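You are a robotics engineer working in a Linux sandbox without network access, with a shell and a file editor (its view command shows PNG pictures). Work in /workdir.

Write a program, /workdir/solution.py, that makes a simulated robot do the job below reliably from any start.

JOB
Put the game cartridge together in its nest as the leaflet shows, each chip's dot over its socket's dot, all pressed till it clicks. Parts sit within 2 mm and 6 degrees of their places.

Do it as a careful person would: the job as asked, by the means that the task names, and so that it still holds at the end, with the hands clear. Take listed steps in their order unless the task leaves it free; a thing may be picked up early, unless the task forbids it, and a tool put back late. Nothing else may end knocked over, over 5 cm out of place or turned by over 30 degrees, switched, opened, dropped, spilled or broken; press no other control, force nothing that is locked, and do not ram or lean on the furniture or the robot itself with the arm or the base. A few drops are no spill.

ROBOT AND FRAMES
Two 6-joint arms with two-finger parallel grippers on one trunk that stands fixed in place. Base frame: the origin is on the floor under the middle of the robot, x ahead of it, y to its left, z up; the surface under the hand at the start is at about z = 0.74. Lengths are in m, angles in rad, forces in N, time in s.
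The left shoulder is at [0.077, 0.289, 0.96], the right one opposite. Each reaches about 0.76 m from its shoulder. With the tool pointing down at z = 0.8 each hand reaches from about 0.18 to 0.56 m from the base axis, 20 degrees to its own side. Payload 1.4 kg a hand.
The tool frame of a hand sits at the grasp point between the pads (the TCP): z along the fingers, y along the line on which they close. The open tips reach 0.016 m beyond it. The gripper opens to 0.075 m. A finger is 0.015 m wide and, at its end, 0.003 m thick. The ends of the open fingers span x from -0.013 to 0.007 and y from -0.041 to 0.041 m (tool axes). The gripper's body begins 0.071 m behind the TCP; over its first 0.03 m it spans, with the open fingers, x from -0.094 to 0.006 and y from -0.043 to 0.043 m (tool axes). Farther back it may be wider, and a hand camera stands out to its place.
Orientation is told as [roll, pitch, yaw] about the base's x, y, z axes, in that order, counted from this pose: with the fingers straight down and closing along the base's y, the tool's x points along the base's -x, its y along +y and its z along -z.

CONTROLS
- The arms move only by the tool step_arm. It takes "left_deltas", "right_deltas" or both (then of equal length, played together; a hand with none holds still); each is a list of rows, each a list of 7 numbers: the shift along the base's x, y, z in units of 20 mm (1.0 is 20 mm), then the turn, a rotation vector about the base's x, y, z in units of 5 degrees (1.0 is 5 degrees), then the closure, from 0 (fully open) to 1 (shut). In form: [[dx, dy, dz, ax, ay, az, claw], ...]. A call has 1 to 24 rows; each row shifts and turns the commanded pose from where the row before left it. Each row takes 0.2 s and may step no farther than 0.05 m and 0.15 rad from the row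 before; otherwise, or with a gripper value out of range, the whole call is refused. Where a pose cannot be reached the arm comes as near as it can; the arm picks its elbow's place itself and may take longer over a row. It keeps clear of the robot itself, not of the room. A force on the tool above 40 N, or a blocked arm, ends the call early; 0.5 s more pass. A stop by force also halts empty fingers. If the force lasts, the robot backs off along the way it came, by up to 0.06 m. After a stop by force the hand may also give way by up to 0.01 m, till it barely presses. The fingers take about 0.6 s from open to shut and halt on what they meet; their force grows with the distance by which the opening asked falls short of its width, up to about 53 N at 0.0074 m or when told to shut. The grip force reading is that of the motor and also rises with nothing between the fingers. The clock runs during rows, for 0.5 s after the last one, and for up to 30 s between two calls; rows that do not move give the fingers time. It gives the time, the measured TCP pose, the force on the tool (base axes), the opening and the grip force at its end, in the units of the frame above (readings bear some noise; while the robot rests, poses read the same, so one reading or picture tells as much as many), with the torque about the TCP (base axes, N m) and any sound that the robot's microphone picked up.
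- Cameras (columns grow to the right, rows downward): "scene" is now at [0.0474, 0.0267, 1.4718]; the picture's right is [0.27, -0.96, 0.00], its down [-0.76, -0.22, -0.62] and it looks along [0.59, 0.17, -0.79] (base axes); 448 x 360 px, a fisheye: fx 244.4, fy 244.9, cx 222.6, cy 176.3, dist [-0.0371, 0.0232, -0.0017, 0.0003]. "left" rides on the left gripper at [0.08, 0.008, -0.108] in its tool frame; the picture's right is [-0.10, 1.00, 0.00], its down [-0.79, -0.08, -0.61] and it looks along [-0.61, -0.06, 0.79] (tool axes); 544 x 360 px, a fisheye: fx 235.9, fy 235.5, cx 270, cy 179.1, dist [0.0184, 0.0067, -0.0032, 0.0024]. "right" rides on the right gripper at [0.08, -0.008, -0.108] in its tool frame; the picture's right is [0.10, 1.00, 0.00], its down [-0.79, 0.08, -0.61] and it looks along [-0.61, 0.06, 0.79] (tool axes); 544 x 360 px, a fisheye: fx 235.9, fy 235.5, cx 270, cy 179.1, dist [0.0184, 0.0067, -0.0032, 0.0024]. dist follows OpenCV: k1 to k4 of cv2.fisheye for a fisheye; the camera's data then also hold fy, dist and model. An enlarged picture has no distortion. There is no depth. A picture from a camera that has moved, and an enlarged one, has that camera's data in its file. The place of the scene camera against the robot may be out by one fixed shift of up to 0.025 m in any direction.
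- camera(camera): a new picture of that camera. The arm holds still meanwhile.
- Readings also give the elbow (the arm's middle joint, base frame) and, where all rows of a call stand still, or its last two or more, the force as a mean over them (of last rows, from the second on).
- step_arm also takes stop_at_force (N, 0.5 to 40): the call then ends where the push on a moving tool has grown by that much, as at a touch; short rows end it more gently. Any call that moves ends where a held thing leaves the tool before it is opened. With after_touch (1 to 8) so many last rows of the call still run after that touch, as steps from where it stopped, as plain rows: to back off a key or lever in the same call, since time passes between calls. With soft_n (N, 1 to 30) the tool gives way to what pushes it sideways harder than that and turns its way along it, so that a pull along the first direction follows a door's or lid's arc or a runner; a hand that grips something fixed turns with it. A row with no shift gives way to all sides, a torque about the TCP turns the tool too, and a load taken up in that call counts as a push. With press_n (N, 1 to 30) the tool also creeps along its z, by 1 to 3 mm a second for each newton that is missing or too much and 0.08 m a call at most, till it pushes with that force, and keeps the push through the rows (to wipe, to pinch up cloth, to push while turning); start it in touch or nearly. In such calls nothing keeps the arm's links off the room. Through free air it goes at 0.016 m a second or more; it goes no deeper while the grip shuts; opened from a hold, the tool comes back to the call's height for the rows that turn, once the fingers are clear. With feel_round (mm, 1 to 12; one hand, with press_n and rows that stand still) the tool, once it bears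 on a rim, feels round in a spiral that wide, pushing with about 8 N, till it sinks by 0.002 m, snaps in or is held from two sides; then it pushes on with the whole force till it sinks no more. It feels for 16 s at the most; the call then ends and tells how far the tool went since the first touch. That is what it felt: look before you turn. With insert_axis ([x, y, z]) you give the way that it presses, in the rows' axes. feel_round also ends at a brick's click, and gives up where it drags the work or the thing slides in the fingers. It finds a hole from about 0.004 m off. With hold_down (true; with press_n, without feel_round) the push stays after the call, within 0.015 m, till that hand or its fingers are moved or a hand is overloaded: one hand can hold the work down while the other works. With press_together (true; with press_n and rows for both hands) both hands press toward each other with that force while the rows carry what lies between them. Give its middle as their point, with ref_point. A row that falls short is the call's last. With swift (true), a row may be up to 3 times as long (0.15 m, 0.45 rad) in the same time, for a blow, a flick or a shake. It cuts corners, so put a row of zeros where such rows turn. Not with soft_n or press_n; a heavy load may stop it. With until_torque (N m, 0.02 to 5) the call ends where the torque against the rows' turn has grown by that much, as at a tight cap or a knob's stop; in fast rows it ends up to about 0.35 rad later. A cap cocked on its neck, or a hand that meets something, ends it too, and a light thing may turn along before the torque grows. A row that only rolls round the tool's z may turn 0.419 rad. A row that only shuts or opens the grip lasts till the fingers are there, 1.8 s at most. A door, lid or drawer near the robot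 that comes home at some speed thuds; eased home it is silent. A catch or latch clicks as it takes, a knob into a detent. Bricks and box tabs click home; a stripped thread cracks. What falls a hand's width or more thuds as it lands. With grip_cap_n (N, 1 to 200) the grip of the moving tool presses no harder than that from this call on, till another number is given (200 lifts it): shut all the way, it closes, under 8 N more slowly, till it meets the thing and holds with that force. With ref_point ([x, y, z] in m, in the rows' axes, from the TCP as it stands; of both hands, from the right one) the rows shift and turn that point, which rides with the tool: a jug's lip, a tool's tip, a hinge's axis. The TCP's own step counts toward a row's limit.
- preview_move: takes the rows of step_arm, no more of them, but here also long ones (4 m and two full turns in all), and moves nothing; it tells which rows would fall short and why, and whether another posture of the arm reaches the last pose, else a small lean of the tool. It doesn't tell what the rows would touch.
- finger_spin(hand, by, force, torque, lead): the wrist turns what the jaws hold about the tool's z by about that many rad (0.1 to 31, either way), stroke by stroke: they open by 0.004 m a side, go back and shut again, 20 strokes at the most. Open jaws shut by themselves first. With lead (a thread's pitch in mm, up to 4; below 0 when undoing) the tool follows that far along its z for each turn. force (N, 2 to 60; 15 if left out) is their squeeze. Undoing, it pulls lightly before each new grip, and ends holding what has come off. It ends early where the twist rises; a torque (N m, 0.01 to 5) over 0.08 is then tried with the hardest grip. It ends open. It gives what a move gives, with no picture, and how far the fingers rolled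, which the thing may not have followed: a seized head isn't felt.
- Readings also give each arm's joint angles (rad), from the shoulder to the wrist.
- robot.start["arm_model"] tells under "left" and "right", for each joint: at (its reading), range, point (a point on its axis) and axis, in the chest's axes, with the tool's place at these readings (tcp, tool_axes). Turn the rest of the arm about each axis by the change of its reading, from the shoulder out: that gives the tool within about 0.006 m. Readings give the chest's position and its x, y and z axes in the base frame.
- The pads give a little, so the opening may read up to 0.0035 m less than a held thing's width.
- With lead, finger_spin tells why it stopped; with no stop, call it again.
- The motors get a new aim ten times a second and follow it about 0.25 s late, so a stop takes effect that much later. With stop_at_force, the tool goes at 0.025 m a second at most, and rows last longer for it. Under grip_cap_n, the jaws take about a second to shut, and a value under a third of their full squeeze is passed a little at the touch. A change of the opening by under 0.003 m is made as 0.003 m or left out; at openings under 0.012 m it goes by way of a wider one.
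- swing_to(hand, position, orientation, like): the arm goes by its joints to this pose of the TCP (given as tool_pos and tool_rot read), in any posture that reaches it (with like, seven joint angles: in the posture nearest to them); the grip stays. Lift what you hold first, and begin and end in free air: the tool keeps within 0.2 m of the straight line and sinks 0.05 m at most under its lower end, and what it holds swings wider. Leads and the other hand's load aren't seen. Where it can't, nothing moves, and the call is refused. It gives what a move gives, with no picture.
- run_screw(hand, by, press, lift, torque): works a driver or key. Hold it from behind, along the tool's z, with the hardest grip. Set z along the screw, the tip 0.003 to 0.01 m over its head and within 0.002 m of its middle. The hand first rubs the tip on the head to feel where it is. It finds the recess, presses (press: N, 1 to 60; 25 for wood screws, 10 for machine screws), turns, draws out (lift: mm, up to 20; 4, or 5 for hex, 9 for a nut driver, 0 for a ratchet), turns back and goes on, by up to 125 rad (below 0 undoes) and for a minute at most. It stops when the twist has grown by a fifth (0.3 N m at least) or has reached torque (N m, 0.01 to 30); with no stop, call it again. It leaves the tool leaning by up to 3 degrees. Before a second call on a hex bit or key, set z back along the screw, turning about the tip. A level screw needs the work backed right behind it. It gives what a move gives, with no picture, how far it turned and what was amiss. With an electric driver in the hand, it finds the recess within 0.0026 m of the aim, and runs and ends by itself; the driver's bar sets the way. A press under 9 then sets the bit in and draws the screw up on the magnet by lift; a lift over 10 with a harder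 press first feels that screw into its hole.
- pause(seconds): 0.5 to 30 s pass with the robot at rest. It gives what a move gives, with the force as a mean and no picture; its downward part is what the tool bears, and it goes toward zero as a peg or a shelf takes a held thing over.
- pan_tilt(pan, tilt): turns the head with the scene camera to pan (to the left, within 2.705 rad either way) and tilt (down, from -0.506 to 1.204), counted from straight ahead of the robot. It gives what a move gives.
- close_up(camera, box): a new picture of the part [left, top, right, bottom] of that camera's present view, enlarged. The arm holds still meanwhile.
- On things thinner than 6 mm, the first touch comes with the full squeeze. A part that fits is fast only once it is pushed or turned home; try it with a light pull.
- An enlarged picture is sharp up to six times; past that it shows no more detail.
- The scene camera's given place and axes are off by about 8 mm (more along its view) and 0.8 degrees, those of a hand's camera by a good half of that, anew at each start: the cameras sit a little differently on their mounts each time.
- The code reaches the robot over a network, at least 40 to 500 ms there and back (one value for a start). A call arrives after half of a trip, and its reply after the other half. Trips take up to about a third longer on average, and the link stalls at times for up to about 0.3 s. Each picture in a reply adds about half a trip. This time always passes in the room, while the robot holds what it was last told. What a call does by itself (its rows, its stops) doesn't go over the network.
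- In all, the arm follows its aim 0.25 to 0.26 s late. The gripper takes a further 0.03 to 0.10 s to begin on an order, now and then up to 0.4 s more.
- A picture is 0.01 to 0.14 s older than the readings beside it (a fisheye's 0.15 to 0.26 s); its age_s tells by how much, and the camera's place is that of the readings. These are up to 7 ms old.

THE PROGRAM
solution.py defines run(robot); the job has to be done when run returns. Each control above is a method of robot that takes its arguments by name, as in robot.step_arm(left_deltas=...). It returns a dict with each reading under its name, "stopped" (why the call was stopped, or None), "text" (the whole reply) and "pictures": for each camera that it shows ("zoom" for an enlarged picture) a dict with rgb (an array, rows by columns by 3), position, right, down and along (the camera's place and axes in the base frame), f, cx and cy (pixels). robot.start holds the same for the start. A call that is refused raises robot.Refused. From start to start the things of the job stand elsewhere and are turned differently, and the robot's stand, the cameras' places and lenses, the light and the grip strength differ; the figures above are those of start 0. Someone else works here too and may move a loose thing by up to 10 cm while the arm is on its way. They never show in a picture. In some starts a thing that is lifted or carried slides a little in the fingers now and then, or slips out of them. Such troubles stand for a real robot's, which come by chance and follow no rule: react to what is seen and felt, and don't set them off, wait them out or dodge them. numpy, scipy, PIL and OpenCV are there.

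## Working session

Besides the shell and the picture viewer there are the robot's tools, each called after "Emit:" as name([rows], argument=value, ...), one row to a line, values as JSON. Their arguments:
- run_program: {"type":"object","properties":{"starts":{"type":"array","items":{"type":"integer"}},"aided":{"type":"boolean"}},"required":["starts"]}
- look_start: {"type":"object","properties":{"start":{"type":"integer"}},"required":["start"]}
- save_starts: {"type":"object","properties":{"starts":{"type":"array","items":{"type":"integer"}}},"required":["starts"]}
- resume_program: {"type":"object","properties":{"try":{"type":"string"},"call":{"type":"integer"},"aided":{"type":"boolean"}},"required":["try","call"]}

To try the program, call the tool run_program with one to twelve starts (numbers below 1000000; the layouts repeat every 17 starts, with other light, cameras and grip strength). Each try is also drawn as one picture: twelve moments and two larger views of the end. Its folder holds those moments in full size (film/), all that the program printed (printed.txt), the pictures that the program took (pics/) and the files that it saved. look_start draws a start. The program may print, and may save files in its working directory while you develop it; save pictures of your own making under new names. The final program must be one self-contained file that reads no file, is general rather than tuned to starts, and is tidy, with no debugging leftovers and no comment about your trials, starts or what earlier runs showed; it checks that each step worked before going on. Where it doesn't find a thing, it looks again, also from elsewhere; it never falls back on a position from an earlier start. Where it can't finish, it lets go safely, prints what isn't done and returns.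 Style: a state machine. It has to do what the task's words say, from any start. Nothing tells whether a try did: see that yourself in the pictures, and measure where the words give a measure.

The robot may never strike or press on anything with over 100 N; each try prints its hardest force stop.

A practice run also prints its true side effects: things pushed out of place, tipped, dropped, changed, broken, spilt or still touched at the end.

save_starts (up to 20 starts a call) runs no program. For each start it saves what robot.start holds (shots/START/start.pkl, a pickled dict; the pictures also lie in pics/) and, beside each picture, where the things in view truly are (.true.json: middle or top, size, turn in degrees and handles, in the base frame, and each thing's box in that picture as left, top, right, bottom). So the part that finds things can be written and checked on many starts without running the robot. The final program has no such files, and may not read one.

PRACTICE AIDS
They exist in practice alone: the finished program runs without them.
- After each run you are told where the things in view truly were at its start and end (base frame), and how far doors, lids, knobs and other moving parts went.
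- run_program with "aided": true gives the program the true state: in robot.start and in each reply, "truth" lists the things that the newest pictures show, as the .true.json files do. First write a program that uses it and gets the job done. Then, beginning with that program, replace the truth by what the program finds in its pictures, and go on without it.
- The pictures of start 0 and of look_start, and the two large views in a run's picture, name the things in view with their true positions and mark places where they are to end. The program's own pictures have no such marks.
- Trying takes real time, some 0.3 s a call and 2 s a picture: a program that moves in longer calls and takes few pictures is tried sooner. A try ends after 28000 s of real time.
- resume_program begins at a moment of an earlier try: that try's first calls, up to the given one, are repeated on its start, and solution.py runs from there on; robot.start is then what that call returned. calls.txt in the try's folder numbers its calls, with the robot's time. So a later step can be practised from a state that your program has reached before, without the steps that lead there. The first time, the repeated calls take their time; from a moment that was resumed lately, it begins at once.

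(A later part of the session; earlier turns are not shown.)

View /workdir/v/a.png

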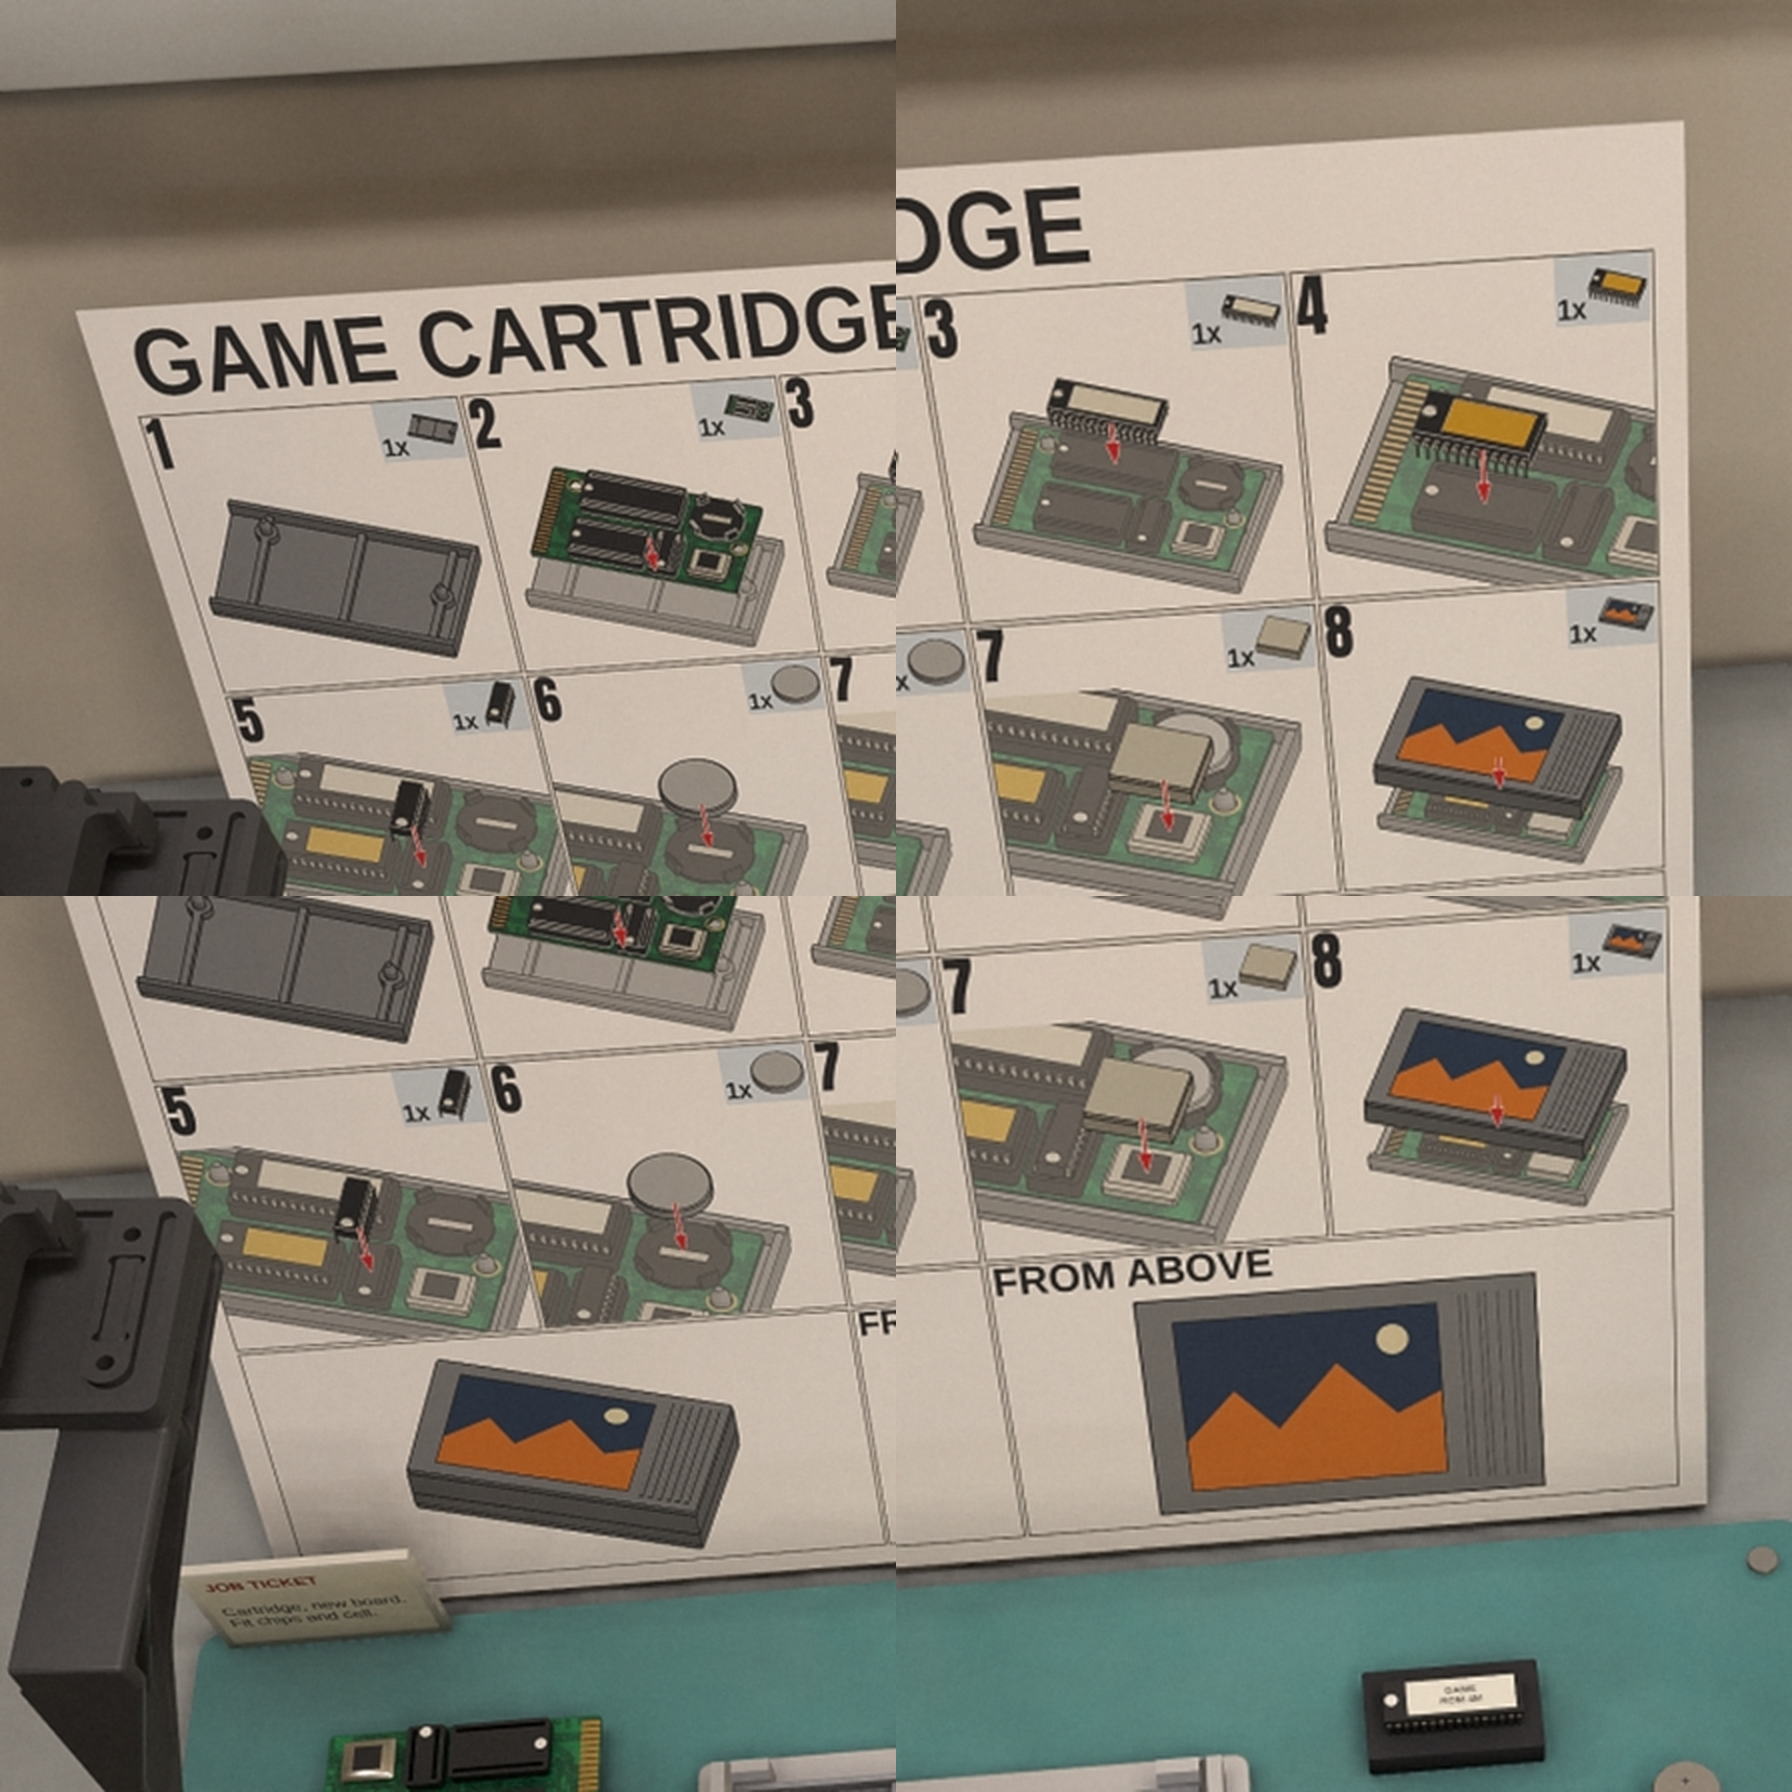

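View /workdir/v/b.png

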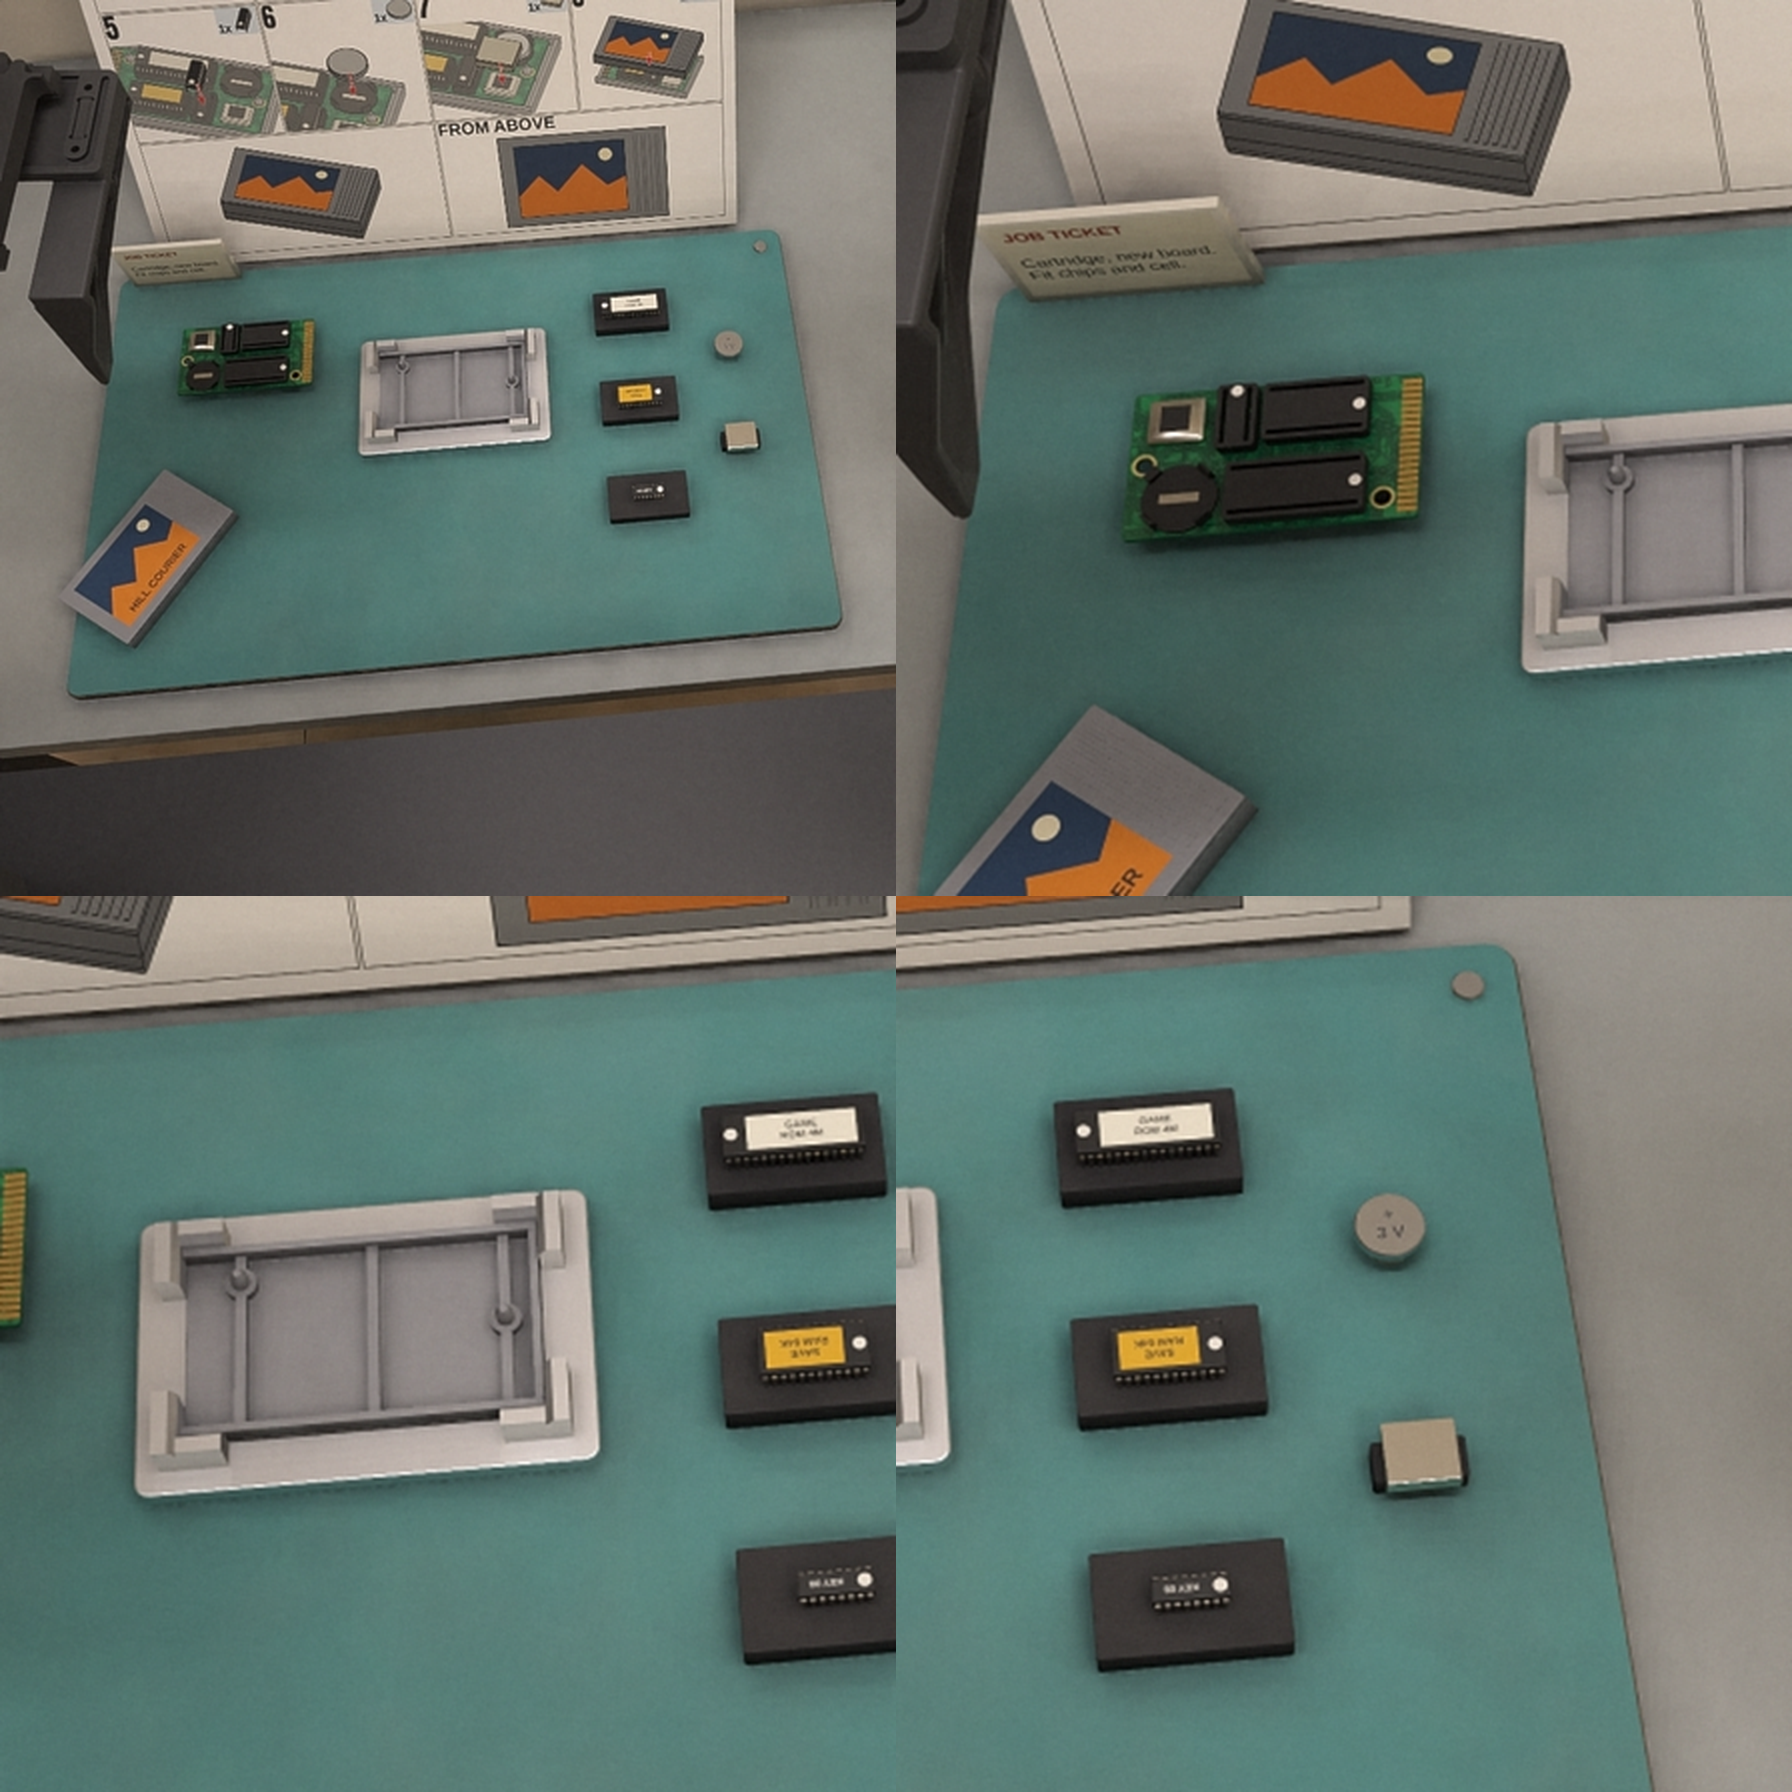

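```bash
cd /workdir; cat > solution.py <<'E'
import numpy as np, pickle, time
from scipy.spatial.transform import Rotation as Rot
def run(robot):
    out=[]
    S={'r':robot.start}
    def pose(h,r=None):
        r=r or S['r']
        return np.array(r[h+'_tool_pos']),Rot.from_euler('xyz',r[h+'_tool_rot'])
    cmd={h:pose(h) for h in('left','right')}
    def go(h,p,e,g=0,tag=''):
        p=np.array(p,float);R=Rot.from_euler('xyz',e,degrees=True)
        d=p-cmd[h][0];w=(R*cmd[h][1].inv()).as_rotvec()
        n=int(max(1,np.ceil(np.linalg.norm(d)/.025),np.ceil(np.linalg.norm(w)/.13)))
        row=list(d/n/.02)+list(np.degrees(w)/n/5)+[g]
        t=time.time()
        r=robot.step_arm(**{h+'_deltas':[row]*n});S['r']=r;cmd[h]=(p,R)
        q,Q=pose(h)
        print(tag,h,'cmd',p,e,'err mm',np.round((q-p)*1e3,1),'deg',np.round(np.degrees((Q*R.inv()).as_rotvec()),2),'F',r[h+'_wrist_force'],'w',r[h+'_gripper_width'],r['stopped'],list(r['pictures']),'t',r['time_s'],round(time.time()-t,1))
        return r
    def z(n,cam,box):
        t=time.time()
        r=robot.close_up(camera=cam,box=box) if box else robot.camera(camera=cam)
        out.append((n,cam,S['r'],r)); print(n,r['text'][:100],{k:(v['rgb'].shape,v['f'],v['cx'],v['cy']) for k,v in r['pictures'].items()},round(time.time()-t,1))
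    r=go('left',[.33,.25,.93],[0,0,0])
    print(r['text']); print(r.keys())
    go('right',[.36,-.115,.86],[0,0,0])
    z('a','right',None)
    z('b','right',[140,20,400,280])
    for i in range(6): go('right',[.36+.001*(i+1),-.115,.86],[0,0,0])
    for i in range(6): go('right',[.366-.001*(i+1),-.115,.86],[0,0,0])
    for i in range(6): go('right',[.36,-.115+.001*(i+1),.86],[0,0,0])
    for i in range(6): go('right',[.36,-.109-.001*(i+1),.86],[0,0,0])
    for i in range(6): go('right',[.36,-.115,.86+.001*(i+1)],[0,0,0])
    for i in range(6): go('right',[.36,-.115,.866-.001*(i+1)],[0,0,0])
    go('right',[.36,.01,.82],[0,0,0])
    z('c','right',None)
    z('d','right',[170,40,370,240])
    go('right',[.36,.01,.82],[0,0,0],g=.7)
    go('right',[.36,.01,.82],[0,0,0],g=.7)
    z('e','right',[170,80,370,280])
    go('right',[.36,.01,.82],[0,0,0],g=1)
    go('right',[.36,.01,.82],[0,0,0],g=1)
    z('f','right',[225,150,315,240])
    go('left',[.395,.15,.82],[0,0,0])
    z('g','left',None)
    z('h','left',[170,40,370,240])
    z('i','scene',[180,160,290,270])
    pickle.dump(out,open('out.pkl','wb'))
E
```

```text
(no output)
```

Emit:
run_program(starts=[0], aided=false)

```text
start 0: the program ran to its end; ended at 43 s after 53 calls; force stops 0; side effects: none; picture: runs/003_start0/film.png
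truly, at the start (base frame, m): cartridge board middle [0.395, 0.15, 0.763], turned 90.0 degrees; game chip middle [0.41, -0.115, 0.762], turned -90.0 degrees; save chip middle [0.34, -0.115, 0.762], turned 90.0 degrees; lock chip middle [0.27, -0.115, 0.762], turned 0.0 degrees; coin cell middle [0.375, -0.18, 0.759], turned -90.0 degrees; tin shield middle [0.305, -0.18, 0.759], turned -90.0 degrees; cartridge front shell middle [0.231, 0.008, 0.754], turned 46.0 degrees; cartridge back shell middle [0.36, 0.01, 0.76], turned -90.0 degrees; teal job tray middle [0.325, 0.01, 0.767], turned -90.0 degrees; leaflet middle [0.58, 0.01, 0.873], turned -90.0 degrees
truly, at the end (base frame, m): cartridge board middle [0.395, 0.15, 0.763], turned 90.0 degrees; game chip middle [0.41, -0.115, 0.762], turned -90.0 degrees; save chip middle [0.34, -0.115, 0.762], turned 90.0 degrees; lock chip middle [0.27, -0.115, 0.762], turned 0.0 degrees; coin cell middle [0.375, -0.18, 0.759], turned -90.0 degrees; tin shield middle [0.305, -0.18, 0.759], turned -90.0 degrees; cartridge front shell middle [0.231, 0.008, 0.754], turned 46.0 degrees; cartridge back shell middle [0.36, 0.01, 0.76], turned -90.0 degrees; teal job tray middle [0.325, 0.01, 0.767], turned -90.0 degrees; leaflet middle [0.58, 0.01, 0.873], turned -90.0 degrees
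t 27.1 0.6
 right cmd [ 0.36  -0.115  0.865] [0, 0, 0] err mm [ 0.5  1.5 -1.5] deg [0.06 0.   0.  ] F [0.4, 0.7, -0.4] w 0.0751 None [] t 28.0 0.7
 right cmd [ 0.36  -0.115  0.866] [0, 0, 0] err mm [ 0.2  1.6 -2.4] deg [0.06 0.   0.11] F [1.0, 1.0, -0.4] w 0.0751 None [] t 28.8 1.4
 right cmd [ 0.36  -0.115  0.865] [0, 0, 0] err mm [ 0.   1.7 -1.4] deg [-0.    0.11  0.11] F [-0.5, 0.3, -0.5] w 0.0751 None [] t 29.6 0.7
 right cmd [ 0.36  -0.115  0.864] [0, 0, 0] err mm [ 0.1  1.7 -0.4] deg [0.   0.   0.11] F [0.2, 0.0, 0.9] w 0.0751 None [] t 30.5 0.7
 right cmd [ 0.36  -0.115  0.863] [0, 0, 0] err mm [0.1 1.8 0.6] deg [0.11 0.   0.11] F [0.4, 0.8, 0.2] w 0.0751 None [] t 31.3 0.7
 right cmd [ 0.36  -0.115  0.862] [0, 0, 0] err mm [0.2 1.7 1.5] deg [0.11 0.   0.11] F [1.3, 1.9, 0.2] w 0.0751 None [] t 32.1 0.8
 right cmd [ 0.36  -0.115  0.861] [0, 0, 0] err mm [0.1 1.8 2.4] deg [0.11 0.   0.11] F [1.7, 1.1, 0.4] w 0.0751 None [] t 33.0 0.7
 right cmd [ 0.36  -0.115  0.86 ] [0, 0, 0] err mm [0.3 1.9 3.3] deg [0.11 0.   0.11] F [0.6, 1.0, 0.6] w 0.0751 None [] t 33.8 0.8
 right cmd [0.36 0.01 0.82] [0, 0, 0] err mm [ 0.9 -0.4  4.8] deg [ 1.04 -0.68  0.98] F [-3.9, -3.6, 0.3] w 0.0751 None [] t 35.6 2.4
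c taken {'right': ((360, 544, 3), 235.9, 270.0, 179.1)} 1.5
d 2.26 times; it has an f, cx and cy of its own {'zoom': ((544, 544, 3), 532.7, 271.8, 386.5)} 1.4
 right cmd [0.36 0.01 0.82] [0, 0, 0] err mm [ 0.  -0.7  5.7] deg [ 0.8  -0.4   0.52] F [-4.3, -3.5, 0.4] w 0.0229 None [] t 37.2 1.1
 right cmd [0.36 0.01 0.82] [0, 0, 0] err mm [ 0.  -0.6  5.7] deg [ 0.8  -0.4   0.52] F [-4.0, -3.7, -0.5] w 0.0229 None [] t 38.1 0.7
e 2.40 times; it has an f, cx and cy of its own {'zoom': ((544, 544, 3), 566.8, 271.8, 269.1)} 1.6
 right cmd [0.36 0.01 0.82] [0, 0, 0] err mm [ 0.2 -0.6  5.7] deg [ 0.8  -0.4   0.52] F [-1.7, -1.8, 0.0] w 0.0 None [] t 39.3 1.1
 right cmd [0.36 0.01 0.82] [0, 0, 0] err mm [ 0.2 -0.6  5.7] deg [ 0.8  -0.4   0.52] F [-1.4, -1.7, 0.2] w 0.0 None [] t 40.1 1.4
f 5.84 times; it has an f, cx and cy of its own {'zoom': ((544, 544, 3), 1377.4, 271.8, 174.2)} 1.5
 left cmd [0.395 0.15  0.82 ] [0, 0, 0] err mm [-5.3  2.8  3.6] deg [-0.11  0.69 -0.57] F [-3.1, 2.5, 0.0] w 0.0751 None [] t 42.4 2.0
g taken {'left': ((360, 544, 3), 235.9, 270.0, 179.1)} 1.5
h 2.26 times; it has an f, cx and cy of its own {'zoom': ((544, 544, 3), 532.7, 271.8, 386.5)} 1.3
i 3.76 times; it has an f, cx and cy of its own {'zoom': ((448, 448, 3), 919.2, 171.5, 63.5)} 1.5
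```

```bash
cd /workdir; cut -c1-200 runs/003_start0/printed.txt | head -64; cat > mont.py <<'E'
import sys,glob
from PIL import Image, ImageDraw
def mont(files,out,cols=3,size=600):
    rows=(len(files)+cols-1)//cols
    W=Image.new('RGB',(size*cols,size*rows))
    for i,p in enumerate(files):
        im=Image.open(p).convert('RGB'); s=size/max(im.size)
        im=im.resize((int(im.size[0]*s),int(im.size[1]*s)),Image.LANCZOS)
        ImageDraw.Draw(im).text((3,3),p.split('/')[-1],fill=(255,0,255))
        W.paste(im,(size*(i%cols),size*(i//cols)))
    W.save(out)
if __name__=='__main__':
    mont(sys.argv[4:],sys.argv[1],int(sys.argv[2]),int(sys.argv[3]))
E
python3 mont.py v/a.png 3 544 $(ls runs/003_start0/pics/*.png | tail -9)
```

```text
 left cmd [0.33 0.25 0.93] [0, 0, 0] err mm [-0.8 -1.6 -1.5] deg [0.1  1.61 0.92] F [3.8, -0.9, 1.0] w 0.0751 None [] t 1.8 1.4
time_s: 1.8
left_tool_pos: [0.3292, 0.2484, 0.9285]
left_tool_rot: [0.002, 0.028, 0.016]
left_wrist_force: [3.8, -0.9, 1.0]
left_moment: [-0.01, 0.06, 0.04]
left_gripper_width: 0.0751
left_finger_force: 0.1
left_joint angles: [0.159, 0.216, 0.0, 1.794, 1.157, 1.567, 0.175]
left_elbow: [0.1359, 0.2879, 1.218]
right_tool_pos: [0.3056, -0.1338, 0.9652]
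right_tool_rot: [0.002, 0.002, 0.008]
right_wrist_force: [-1.5, -0.2, 0.9]
right_moment: [0.01, -0.01, -0.01]
right_gripper_width: 0.0751
right_finger_force: 0.0
right_joint angles: [0.52, 0.237, 0.0, 1.618, 1.288, 1.567, 0.511]
right_elbow: [0.131, -0.2592, 1.2171]
left joints allow a turn about the tool's z of: [2.269, -1.92]
chest position: [-0.0002, 0.0, 0.9601]
chest axes: [[1.0, 0.0, 0.0], [0.0, 1.0, 0.0], [0.0, 0.0, 1.0]]
head pan, tilt: [0.278, 0.904]
dict_keys(['stopped', 'text', 'time_s', 'left_tool_pos', 'left_tool_rot', 'left_wrist_force', 'left_moment', 'left_gripper_width', 'left_finger_force', 'left_joint angles', 'left_elbow', 'right_tool_p
 right cmd [ 0.36  -0.115  0.86 ] [0, 0, 0] err mm [-10.3   0.1   3.1] deg [-0.69  1.43  0.12] F [-4.3, -1.3, -0.6] w 0.0751 None [] t 3.4 1.2
a taken {'right': ((360, 544, 3), 235.9, 270.0, 179.1)} 2.0
b 1.58 times; it has an f, cx and cy of its own {'zoom': ((544, 544, 3), 372.1, 271.8, 344.1)} 2.1
 right cmd [ 0.361 -0.115  0.86 ] [0, 0, 0] err mm [-7.4  2.1  3.1] deg [-0.23  0.57  0.17] F [-4.0, -1.4, 0.4] w 0.0751 None [] t 4.6 0.7
 right cmd [ 0.362 -0.115  0.86 ] [0, 0, 0] err mm [-7.4  1.9  3.6] deg [-0.23  0.52  0.12] F [-3.7, -1.7, 0.1] w 0.0751 None [] t 5.5 0.7
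 right cmd [ 0.363 -0.115  0.86 ] [0, 0, 0] err mm [-8.1  1.2  3.4] deg [-0.17  0.46  0.  ] F [-3.7, -1.8, -1.1] w 0.0751 None [] t 6.3 1.4
 right cmd [ 0.364 -0.115  0.86 ] [0, 0, 0] err mm [-6.4  1.2  4. ] deg [-0.11  0.17  0.  ] F [-4.6, -1.0, -0.2] w 0.0751 None [] t 7.1 0.8
 right cmd [ 0.365 -0.115  0.86 ] [0, 0, 0] err mm [-5.2  1.6  4.3] deg [0.11 0.   0.  ] F [-4.2, -1.0, -0.2] w 0.0751 None [] t 8.0 0.7
 right cmd [ 0.366 -0.115  0.86 ] [0, 0, 0] err mm [-6.1  1.3  3.8] deg [0.   0.11 0.  ] F [-4.2, -3.1, 0.0] w 0.0751 None [] t 8.8 0.6
 right cmd [ 0.365 -0.115  0.86 ] [0, 0, 0] err mm [-5.   1.3  3.8] deg [0.   0.11 0.  ] F [-3.5, -0.6, -0.1] w 0.0751 None [] t 9.6 0.7
 right cmd [ 0.364 -0.115  0.86 ] [0, 0, 0] err mm [-3.9  1.4  3.8] deg [0.   0.11 0.  ] F [-4.1, -1.3, -0.8] w 0.0751 None [] t 10.5 0.7
 right cmd [ 0.363 -0.115  0.86 ] [0, 0, 0] err mm [-2.8  1.4  3.9] deg [0.   0.11 0.  ] F [-2.6, -1.2, 1.0] w 0.0751 None [] t 11.3 1.5
 right cmd [ 0.362 -0.115  0.86 ] [0, 0, 0] err mm [-1.9  1.5  3.9] deg [ 0.11  0.11 -0.  ] F [-1.7, -0.7, -0.1] w 0.0751 None [] t 12.1 0.7
 right cmd [ 0.361 -0.115  0.86 ] [0, 0, 0] err mm [-0.9  1.6  3.9] deg [0.11 0.   0.  ] F [-0.2, 0.3, 0.3] w 0.0751 None [] t 13.0 0.7
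 right cmd [ 0.36  -0.115  0.86 ] [0, 0, 0] err mm [0.6 2.1 3.7] deg [ 0.11 -0.11  0.11] F [0.8, 0.1, 0.3] w 0.0751 None [] t 13.8 0.7
 right cmd [ 0.36  -0.114  0.86 ] [0, 0, 0] err mm [0.6 1.2 3.7] deg [ 0.11 -0.11  0.11] F [0.8, -0.3, 1.3] w 0.0751 None [] t 14.6 0.7
 right cmd [ 0.36  -0.113  0.86 ] [0, 0, 0] err mm [0.4 0.9 3.6] deg [ 0.17 -0.11  0.11] F [0.7, 0.7, 0.8] w 0.0751 None [] t 15.5 0.7
 right cmd [ 0.36  -0.112  0.86 ] [0, 0, 0] err mm [0.2 0.1 3.6] deg [ 0.23 -0.11  0.23] F [-0.2, -0.5, 1.1] w 0.0751 None [] t 16.3 0.7
 right cmd [ 0.36  -0.111  0.86 ] [0, 0, 0] err mm [ 0.  -0.5  3.7] deg [ 0.23 -0.11  0.23] F [-1.0, -0.7, -0.6] w 0.0751 None [] t 17.1 1.4
 right cmd [ 0.36 -0.11  0.86] [0, 0, 0] err mm [ 0.  -1.4  3.6] deg [ 0.23 -0.11  0.34] F [-1.4, -0.4, -0.4] w 0.0751 None [] t 18.0 0.7
 right cmd [ 0.36  -0.109  0.86 ] [0, 0, 0] err mm [-0.1 -2.2  3.6] deg [ 0.23 -0.11  0.34] F [-1.2, -1.2, 0.9] w 0.0751 None [] t 18.8 0.7
 right cmd [ 0.36 -0.11  0.86] [0, 0, 0] err mm [-0.1 -1.3  3.6] deg [ 0.23 -0.11  0.34] F [-0.5, -1.2, 1.1] w 0.0751 None [] t 19.6 0.6
 right cmd [ 0.36  -0.111  0.86 ] [0, 0, 0] err mm [ 0.  -0.5  3.6] deg [ 0.11 -0.11  0.23] F [-1.3, 0.0, 0.5] w 0.0751 None [] t 20.5 0.6
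 right cmd [ 0.36  -0.112  0.86 ] [0, 0, 0] err mm [0.1 0.4 3.6] deg [ 0.11 -0.11  0.23] F [0.0, 0.5, 0.2] w 0.0751 None [] t 21.3 0.8
 right cmd [ 0.36  -0.113  0.86 ] [0, 0, 0] err mm [0.3 1.  3.6] deg [ 0.11 -0.11  0.23] F [-0.2, 0.2, 0.4] w 0.0751 None [] t 22.1 0.8
 right cmd [ 0.36  -0.114  0.86 ] [0, 0, 0] err mm [0.3 1.6 3.5] deg [ 0.11 -0.11  0.11] F [0.6, 1.1, 0.3] w 0.0751 None [] t 23.0 1.2
 right cmd [ 0.36  -0.115  0.86 ] [0, 0, 0] err mm [0.5 2.1 3.5] deg [ 0.11 -0.11  0.11] F [0.9, 0.1, 0.4] w 0.0751 None [] t 23.8 0.7
 right cmd [ 0.36  -0.115  0.861] [0, 0, 0] err mm [0.5 2.1 2.5] deg [ 0.11 -0.11  0.11] F [0.8, -0.3, 0.9] w 0.0751 None [] t 24.6 0.6
 right cmd [ 0.36  -0.115  0.862] [0, 0, 0] err mm [0.7 1.8 1.4] deg [ 0.06 -0.11  0.  ] F [1.1, 0.1, 0.6] w 0.0751 None [] t 25.5 0.5
 right cmd [ 0.36  -0.115  0.863] [0, 0, 0] err mm [0.4 2.  0.4] deg [ 0.06 -0.11  0.11] F [0.1, 0.0, 0.3] w 0.0751 None [] t 26.3 0.5
 right cmd [ 0.36  -0.115  0.864] [0, 0, 0] err mm [ 0.5  1.7 -0.5] deg [ 0.06 -0.11  0.  ] F [-0.8, 0.5, 0.0] w 0.0751 None [] t 27.1 0.6
 right cmd [ 0.36  -0.115  0.865] [0, 0, 0] err mm [ 0.5  1.5 -1.5] deg [0.06 0.   0.  ] F [0.4, 0.7, -0.4] w 0.0751 None [] t 28.0 0.7
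 right cmd [ 0.36  -0.115  0.866] [0, 0, 0] err mm [ 0.2  1.6 -2.4] deg [0.06 0.   0.11] F [1.0, 1.0, -0.4] w 0.0751 None [] t 28.8 1.4
 right cmd [ 0.36  -0.115  0.865] [0, 0, 0] err mm [ 0.   1.7 -1.4] deg [-0.    0.11  0.11] F [-0.5, 0.3, -0.5] w 0.0751 None [] t 29.6 0.7
 right cmd [ 0.36  -0.115  0.864] [0, 0, 0] err mm [ 0.1  1.7 -0.4] deg [0.   0.   0.11] F [0.2, 0.0, 0.9] w 0.0751 None [] t 30.5 0.7
 right cmd [ 0.36  -0.115  0.863] [0, 0, 0] err mm [0.1 1.8 0.6] deg [0.11 0.   0.11] F [0.4, 0.8, 0.2] w 0.0751 None [] t 31.3 0.7
 right cmd [ 0.36  -0.115  0.862] [0, 0, 0] err mm [0.2 1.7 1.5] deg [0.11 0.   0.11] F [1.3, 1.9, 0.2] w 0.0751 None [] t 32.1 0.8
 right cmd [ 0.36  -0.115  0.861] [0, 0, 0] err mm [0.1 1.8 2.4] deg [0.11 0.   0.11] F [1.7, 1.1, 0.4] w 0.0751 None [] t 33.0 0.7
 right cmd [ 0.36  -0.115  0.86 ] [0, 0, 0] err mm [0.3 1.9 3.3] deg [0.11 0.   0.11] F [0.6, 1.0, 0.6] w 0.0751 None [] t 33.8 0.8
 right cmd [0.36 0.01 0.82] [0, 0, 0] err mm [ 0.9 -0.4  4.8] deg [ 1.04 -0.68  0.98] F [-3.9, -3.6, 0.3] w 0.0751 None [] t 35.6 2.4
c taken {'right': ((360, 544, 3), 235.9, 270.0, 179.1)} 1.5
```

View /workdir/v/a.png

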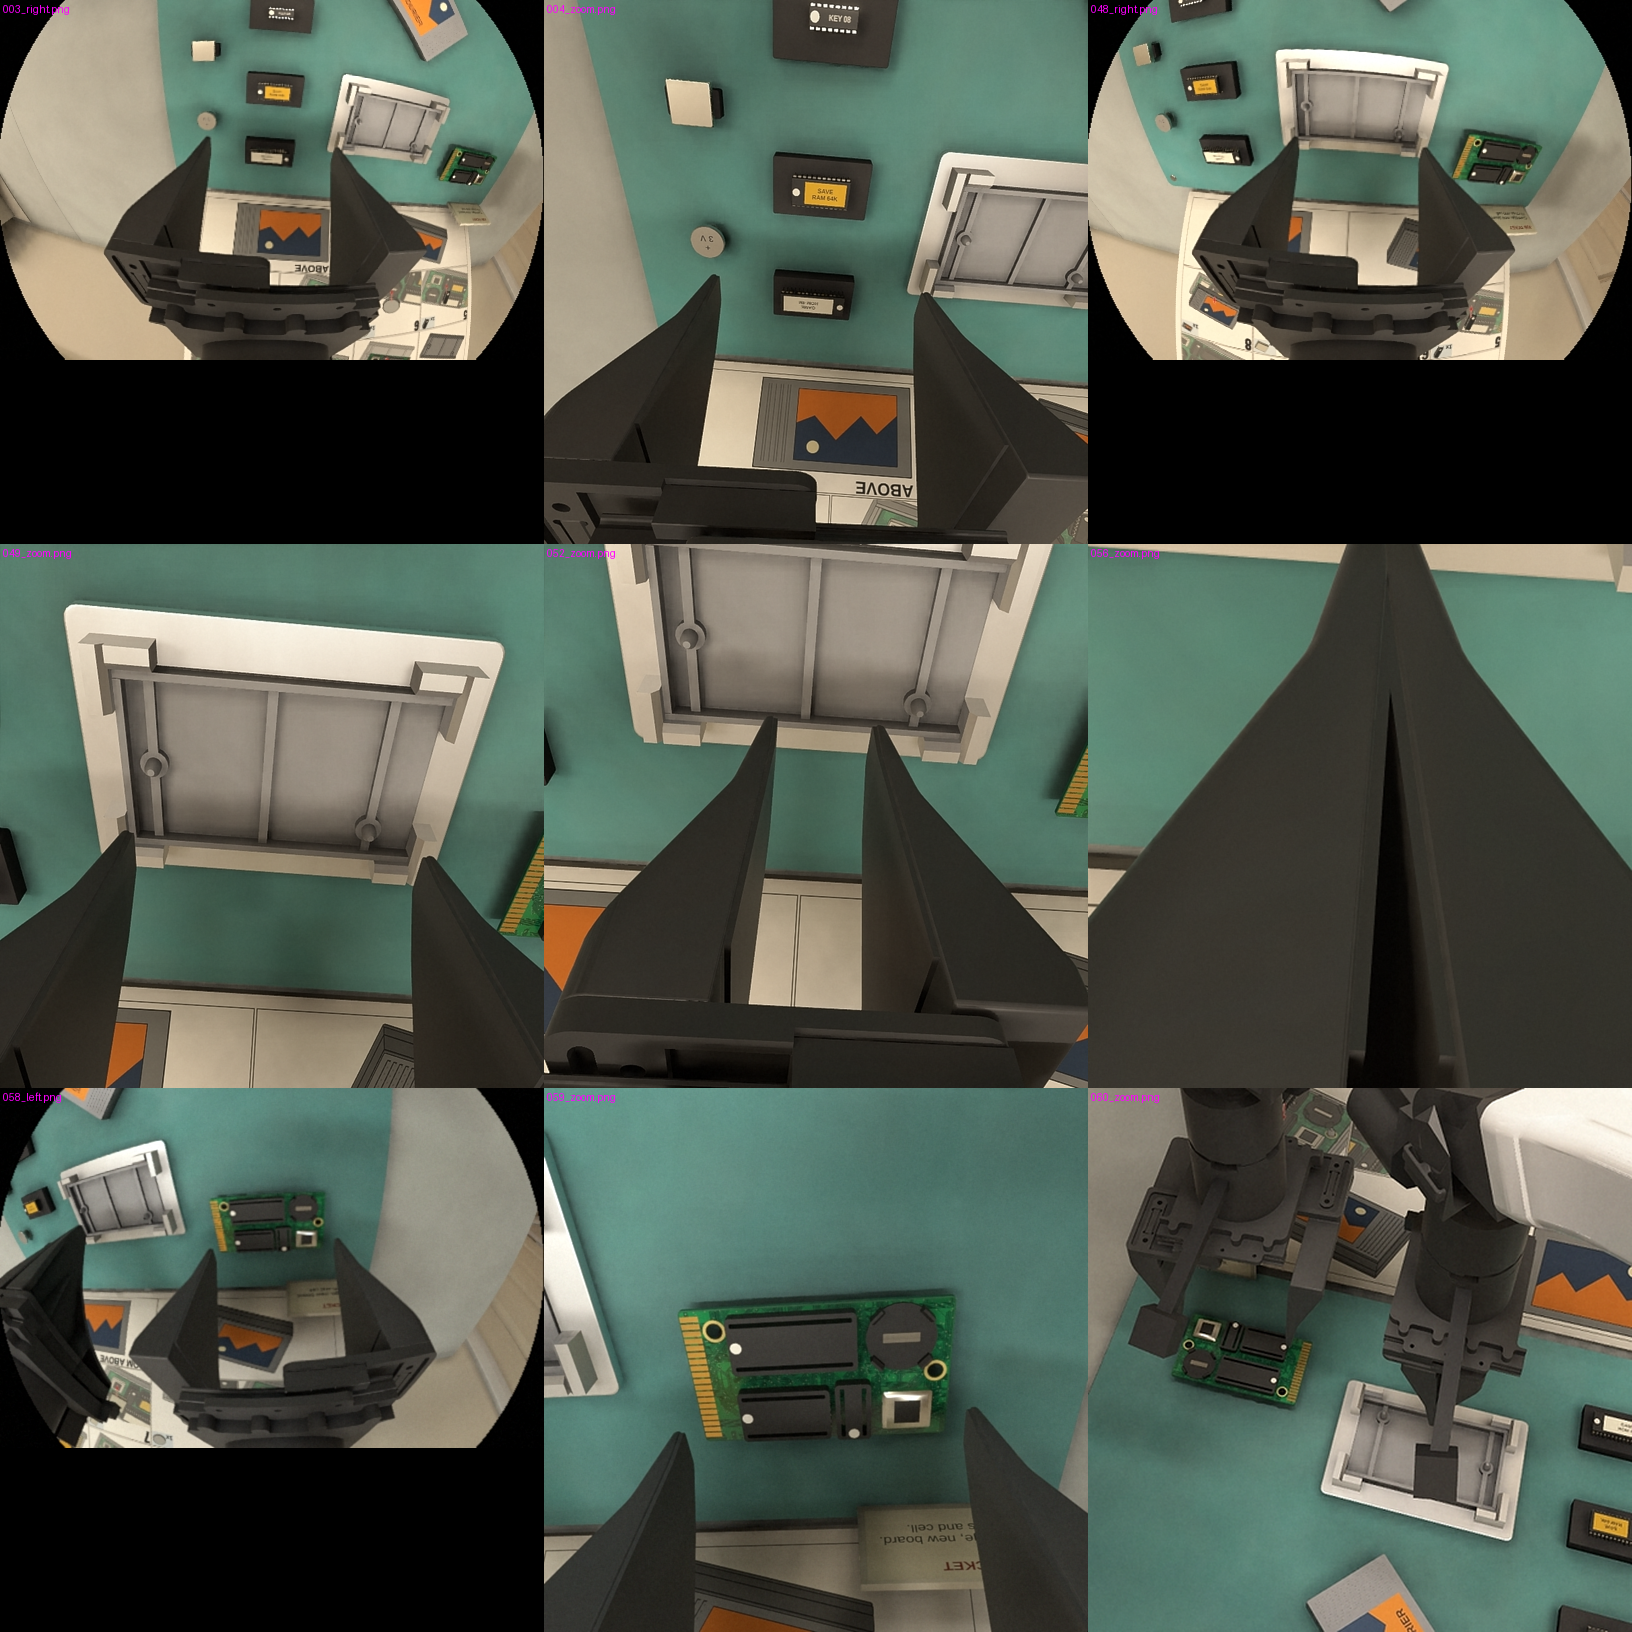

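```bash
cd /workdir; cat > kin0.py <<'E'
import numpy as np, pickle, time
from scipy.spatial.transform import Rotation as Rot
DOWN=np.diag([-1.,1.,-1.])
J6=[0,1,3,4,5,6]
def rv(v): return Rot.from_rotvec(v).as_matrix()
def lg(R): return Rot.from_matrix(R).as_rotvec()
def mk(R,p):
    T=np.eye(4);T[:3,:3]=R;T[:3,3]=p;return T
def tool(p,yaw=0,pitch=0,roll=0):
    "pitch>0: fingers point away from camera side"
    return mk(rv([0,0,np.radians(yaw)])@rv([np.radians(roll),0,0])@rv([0,-np.radians(pitch),0])@DOWN,p)
def read(r,h): return mk(Rot.from_euler('xyz',r[h+'_tool_rot']).as_matrix()@DOWN,r[h+'_tool_pos'])
class Kin:
    def __init__(s,start,h):
        m=start['arm_model'][h];c=np.array(start['chest position'])
        s.at=np.array(m['at'])[J6];s.rng=np.array(m['range'])[J6]
        s.pt=np.array(m['point'])[J6]+c;a=np.array(m['axis'])[J6];s.ax=a/np.linalg.norm(a,axis=1)[:,None]
        s.T0=mk(Rot.from_matrix(np.array(m['tool_axes']).T).as_matrix(),np.array(m['tcp'])+c)
    def fk(s,q,jac=False):
        T=np.eye(4);A=[];P=[]
        for i in range(6):
            A.append(T[:3,:3]@s.ax[i]);P.append(T[:3,:3]@s.pt[i]+T[:3,3])
            R=rv(s.ax[i]*(q[i]-s.at[i]));T=T@mk(R,s.pt[i]-R@s.pt[i])
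        T=T@s.T0
        if not jac:return T
        A=np.array(A);return T,np.vstack([np.cross(A,T[:3,3]-np.array(P)).T,A.T])
    def ik(s,T,q):
        q=np.array(q,float)
        for _ in range(60):
            F,J=s.fk(q,True);e=np.r_[T[:3,3]-F[:3,3],lg(T[:3,:3]@F[:3,:3].T)]
            if np.abs(e).max()<1e-6:break
            d=np.linalg.solve(J.T@J+1e-5*np.eye(6),J.T@e);d*=min(1,.4/np.abs(d).max())
            q=np.clip(q+d,s.rng[:,0],s.rng[:,1])
        return q,np.abs(e).max()
class Dev:
    def __init__(s,robot):
        s.robot=robot;s.r=robot.start;s.log=[];s.pics=[]
        s.kin={h:Kin(robot.start,h) for h in('left','right')}
        s.cmd={h:read(s.r,h) for h in s.kin};s.g={h:0. for h in s.kin}
    def q(s,h): return np.array(s.r[h+'_joint angles'])[J6]
    def play(s,h,Ts,g=None,**kw):
        if g is not None:s.g[h]=g
        rows=[];c=s.cmd[h]
        for T in Ts:
            rows.append([float(x) for x in np.r_[(T[:3,3]-c[:3,3])/.02,np.degrees(lg(T[:3,:3]@c[:3,:3].T))/5,s.g[h]]]);c=T
        for i in range(0,len(rows),24):
            s.r=s.robot.step_arm(**{h+'_deltas':rows[i:i+24]},**kw)
        s.cmd[h]=c;s.log.append((h,c,s.g[h],s.r));return s.r
    def go(s,h,T,g=None,v=.03,**kw):
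        c=s.cmd[h];d=T[:3,3]-c[:3,3];w=lg(T[:3,:3]@c[:3,:3].T)
        n=int(max(1,np.ceil(np.linalg.norm(d)/v),np.ceil(np.linalg.norm(w)/.14)))
        r=s.play(h,[mk(rv(w*(i+1)/n)@c[:3,:3],c[:3,3]+d*(i+1)/n) for i in range(n)],g,**kw)
        M=read(r,h)
        print(h,np.round(T[:3,3],4),'err',np.round((M[:3,3]-T[:3,3])*1e3,1),np.round(np.degrees(lg(M[:3,:3]@T[:3,:3].T)),1),'F',r[h+'_wrist_force'],r['stopped'],'t',r['time_s'])
        return r
    def cam(s,h):
        y=.008 if h=='left' else -.008;k=1 if h=='left' else -1
        C=mk(Rot.from_matrix(np.array([[-.1*k,1,0],[-.79,-.08*k,-.61],[-.61,-.06*k,.79]]).T).as_matrix(),[.08,y,-.108])
        return read(s.r,h)@C
    def shot(s,tag,h,p=None,rad=.05,box=None):
        if p is not None:
            C=s.cam(h);x=C[:3,:3].T@(np.array(p)-C[:3,3]);r=np.hypot(x[0],x[1]);th=np.arctan2(r,x[2])
            u=np.array([270,179])+236*th*x[:2]/r;a=236*rad/np.linalg.norm(x)
            box=[int(max(0,u[0]-a)),int(max(0,u[1]-a)),int(min(544,u[0]+a)),int(min(360,u[1]+a))]
        try: r=s.robot.close_up(camera=h,box=box) if box else s.robot.camera(camera=h)
        except Exception as e: print('refused',tag,box,e);return
        s.pics.append(dict(tag=tag,hand=h,box=box,read=s.r,pic=list(r['pictures'].values())[0],truth=r.get('truth')))
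    def save(s): pickle.dump(dict(log=s.log,pics=s.pics,start=s.robot.start),open('out.pkl','wb'))
E
cat kin0.py > solution.py; cat >> solution.py <<'E'
def run(robot):
    D=Dev(robot)
    T={t['name']:np.array(t['centre']) for t in robot.start['truth']}
    N=T['save chip']+[.02,.125,-.002]
    print(N)
    P=lambda x,y,z:np.array([N[0]+x,N[1]+y,z])
    if N[0]<.4:
        D.go('left',tool([.3,.36,.95]))
        h='right'
        for yaw,pitch in[(0,-15),(0,25),(70,0),(-60,0)]:
            c=np.array([np.cos(np.radians(yaw)),np.sin(np.radians(yaw)),0])
            off=.03 if pitch<=0 else -.0
            for tag,p,rads in[('game',P(.05,-.125,.762),[.035]),('save',P(-.02,-.125,.762),[.03,.12]),('lock',P(-.09,-.125,.762),[.03]),('shield',P(-.055,-.19,.76),[.025]),('coin',P(.015,-.19,.76),[.025]),('nest',P(0,0,.76),[.075])]:
                o=0 if tag=='game' and yaw==0 else off
                D.go(h,tool(p+c*o+[0,0,.055],yaw,pitch))
                for rad in rads:D.shot(f'{tag}_{yaw}_{pitch}',h,p,rad)
    else:
        D.go('right',tool([.3,-.36,.95]))
        h='left'
        for yaw,pitch in[(0,-15),(0,25),(0,42),(60,0),(-80,0),(-80,35),(-130,0)]:
            c=np.array([np.cos(np.radians(yaw)),np.sin(np.radians(yaw)),0])
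            off=.02 if pitch<=0 else -.02
            for tag,p,rads in[('board',P(.035,.14,.762),[.06]),('nest',P(0,0,.76),[.075]),('front',T['cartridge front shell'],[.07])]:
                if tag=='front' and pitch>30 and yaw==0: continue
                D.go(h,tool(p+c*(off-(.03 if tag=='board' and yaw==0 and pitch<0 else 0))+[0,0,.055],yaw,pitch))
                for rad in rads:D.shot(f'{tag}_{yaw}_{pitch}',h,p,rad)
                if tag=='board' and pitch<30:
                    for k in(-1,1):D.shot(f'{tag}{k}_{yaw}_{pitch}',h,p+[0,.022*k,0],.033)
    D.save()
E
```

```text
(no output)
```

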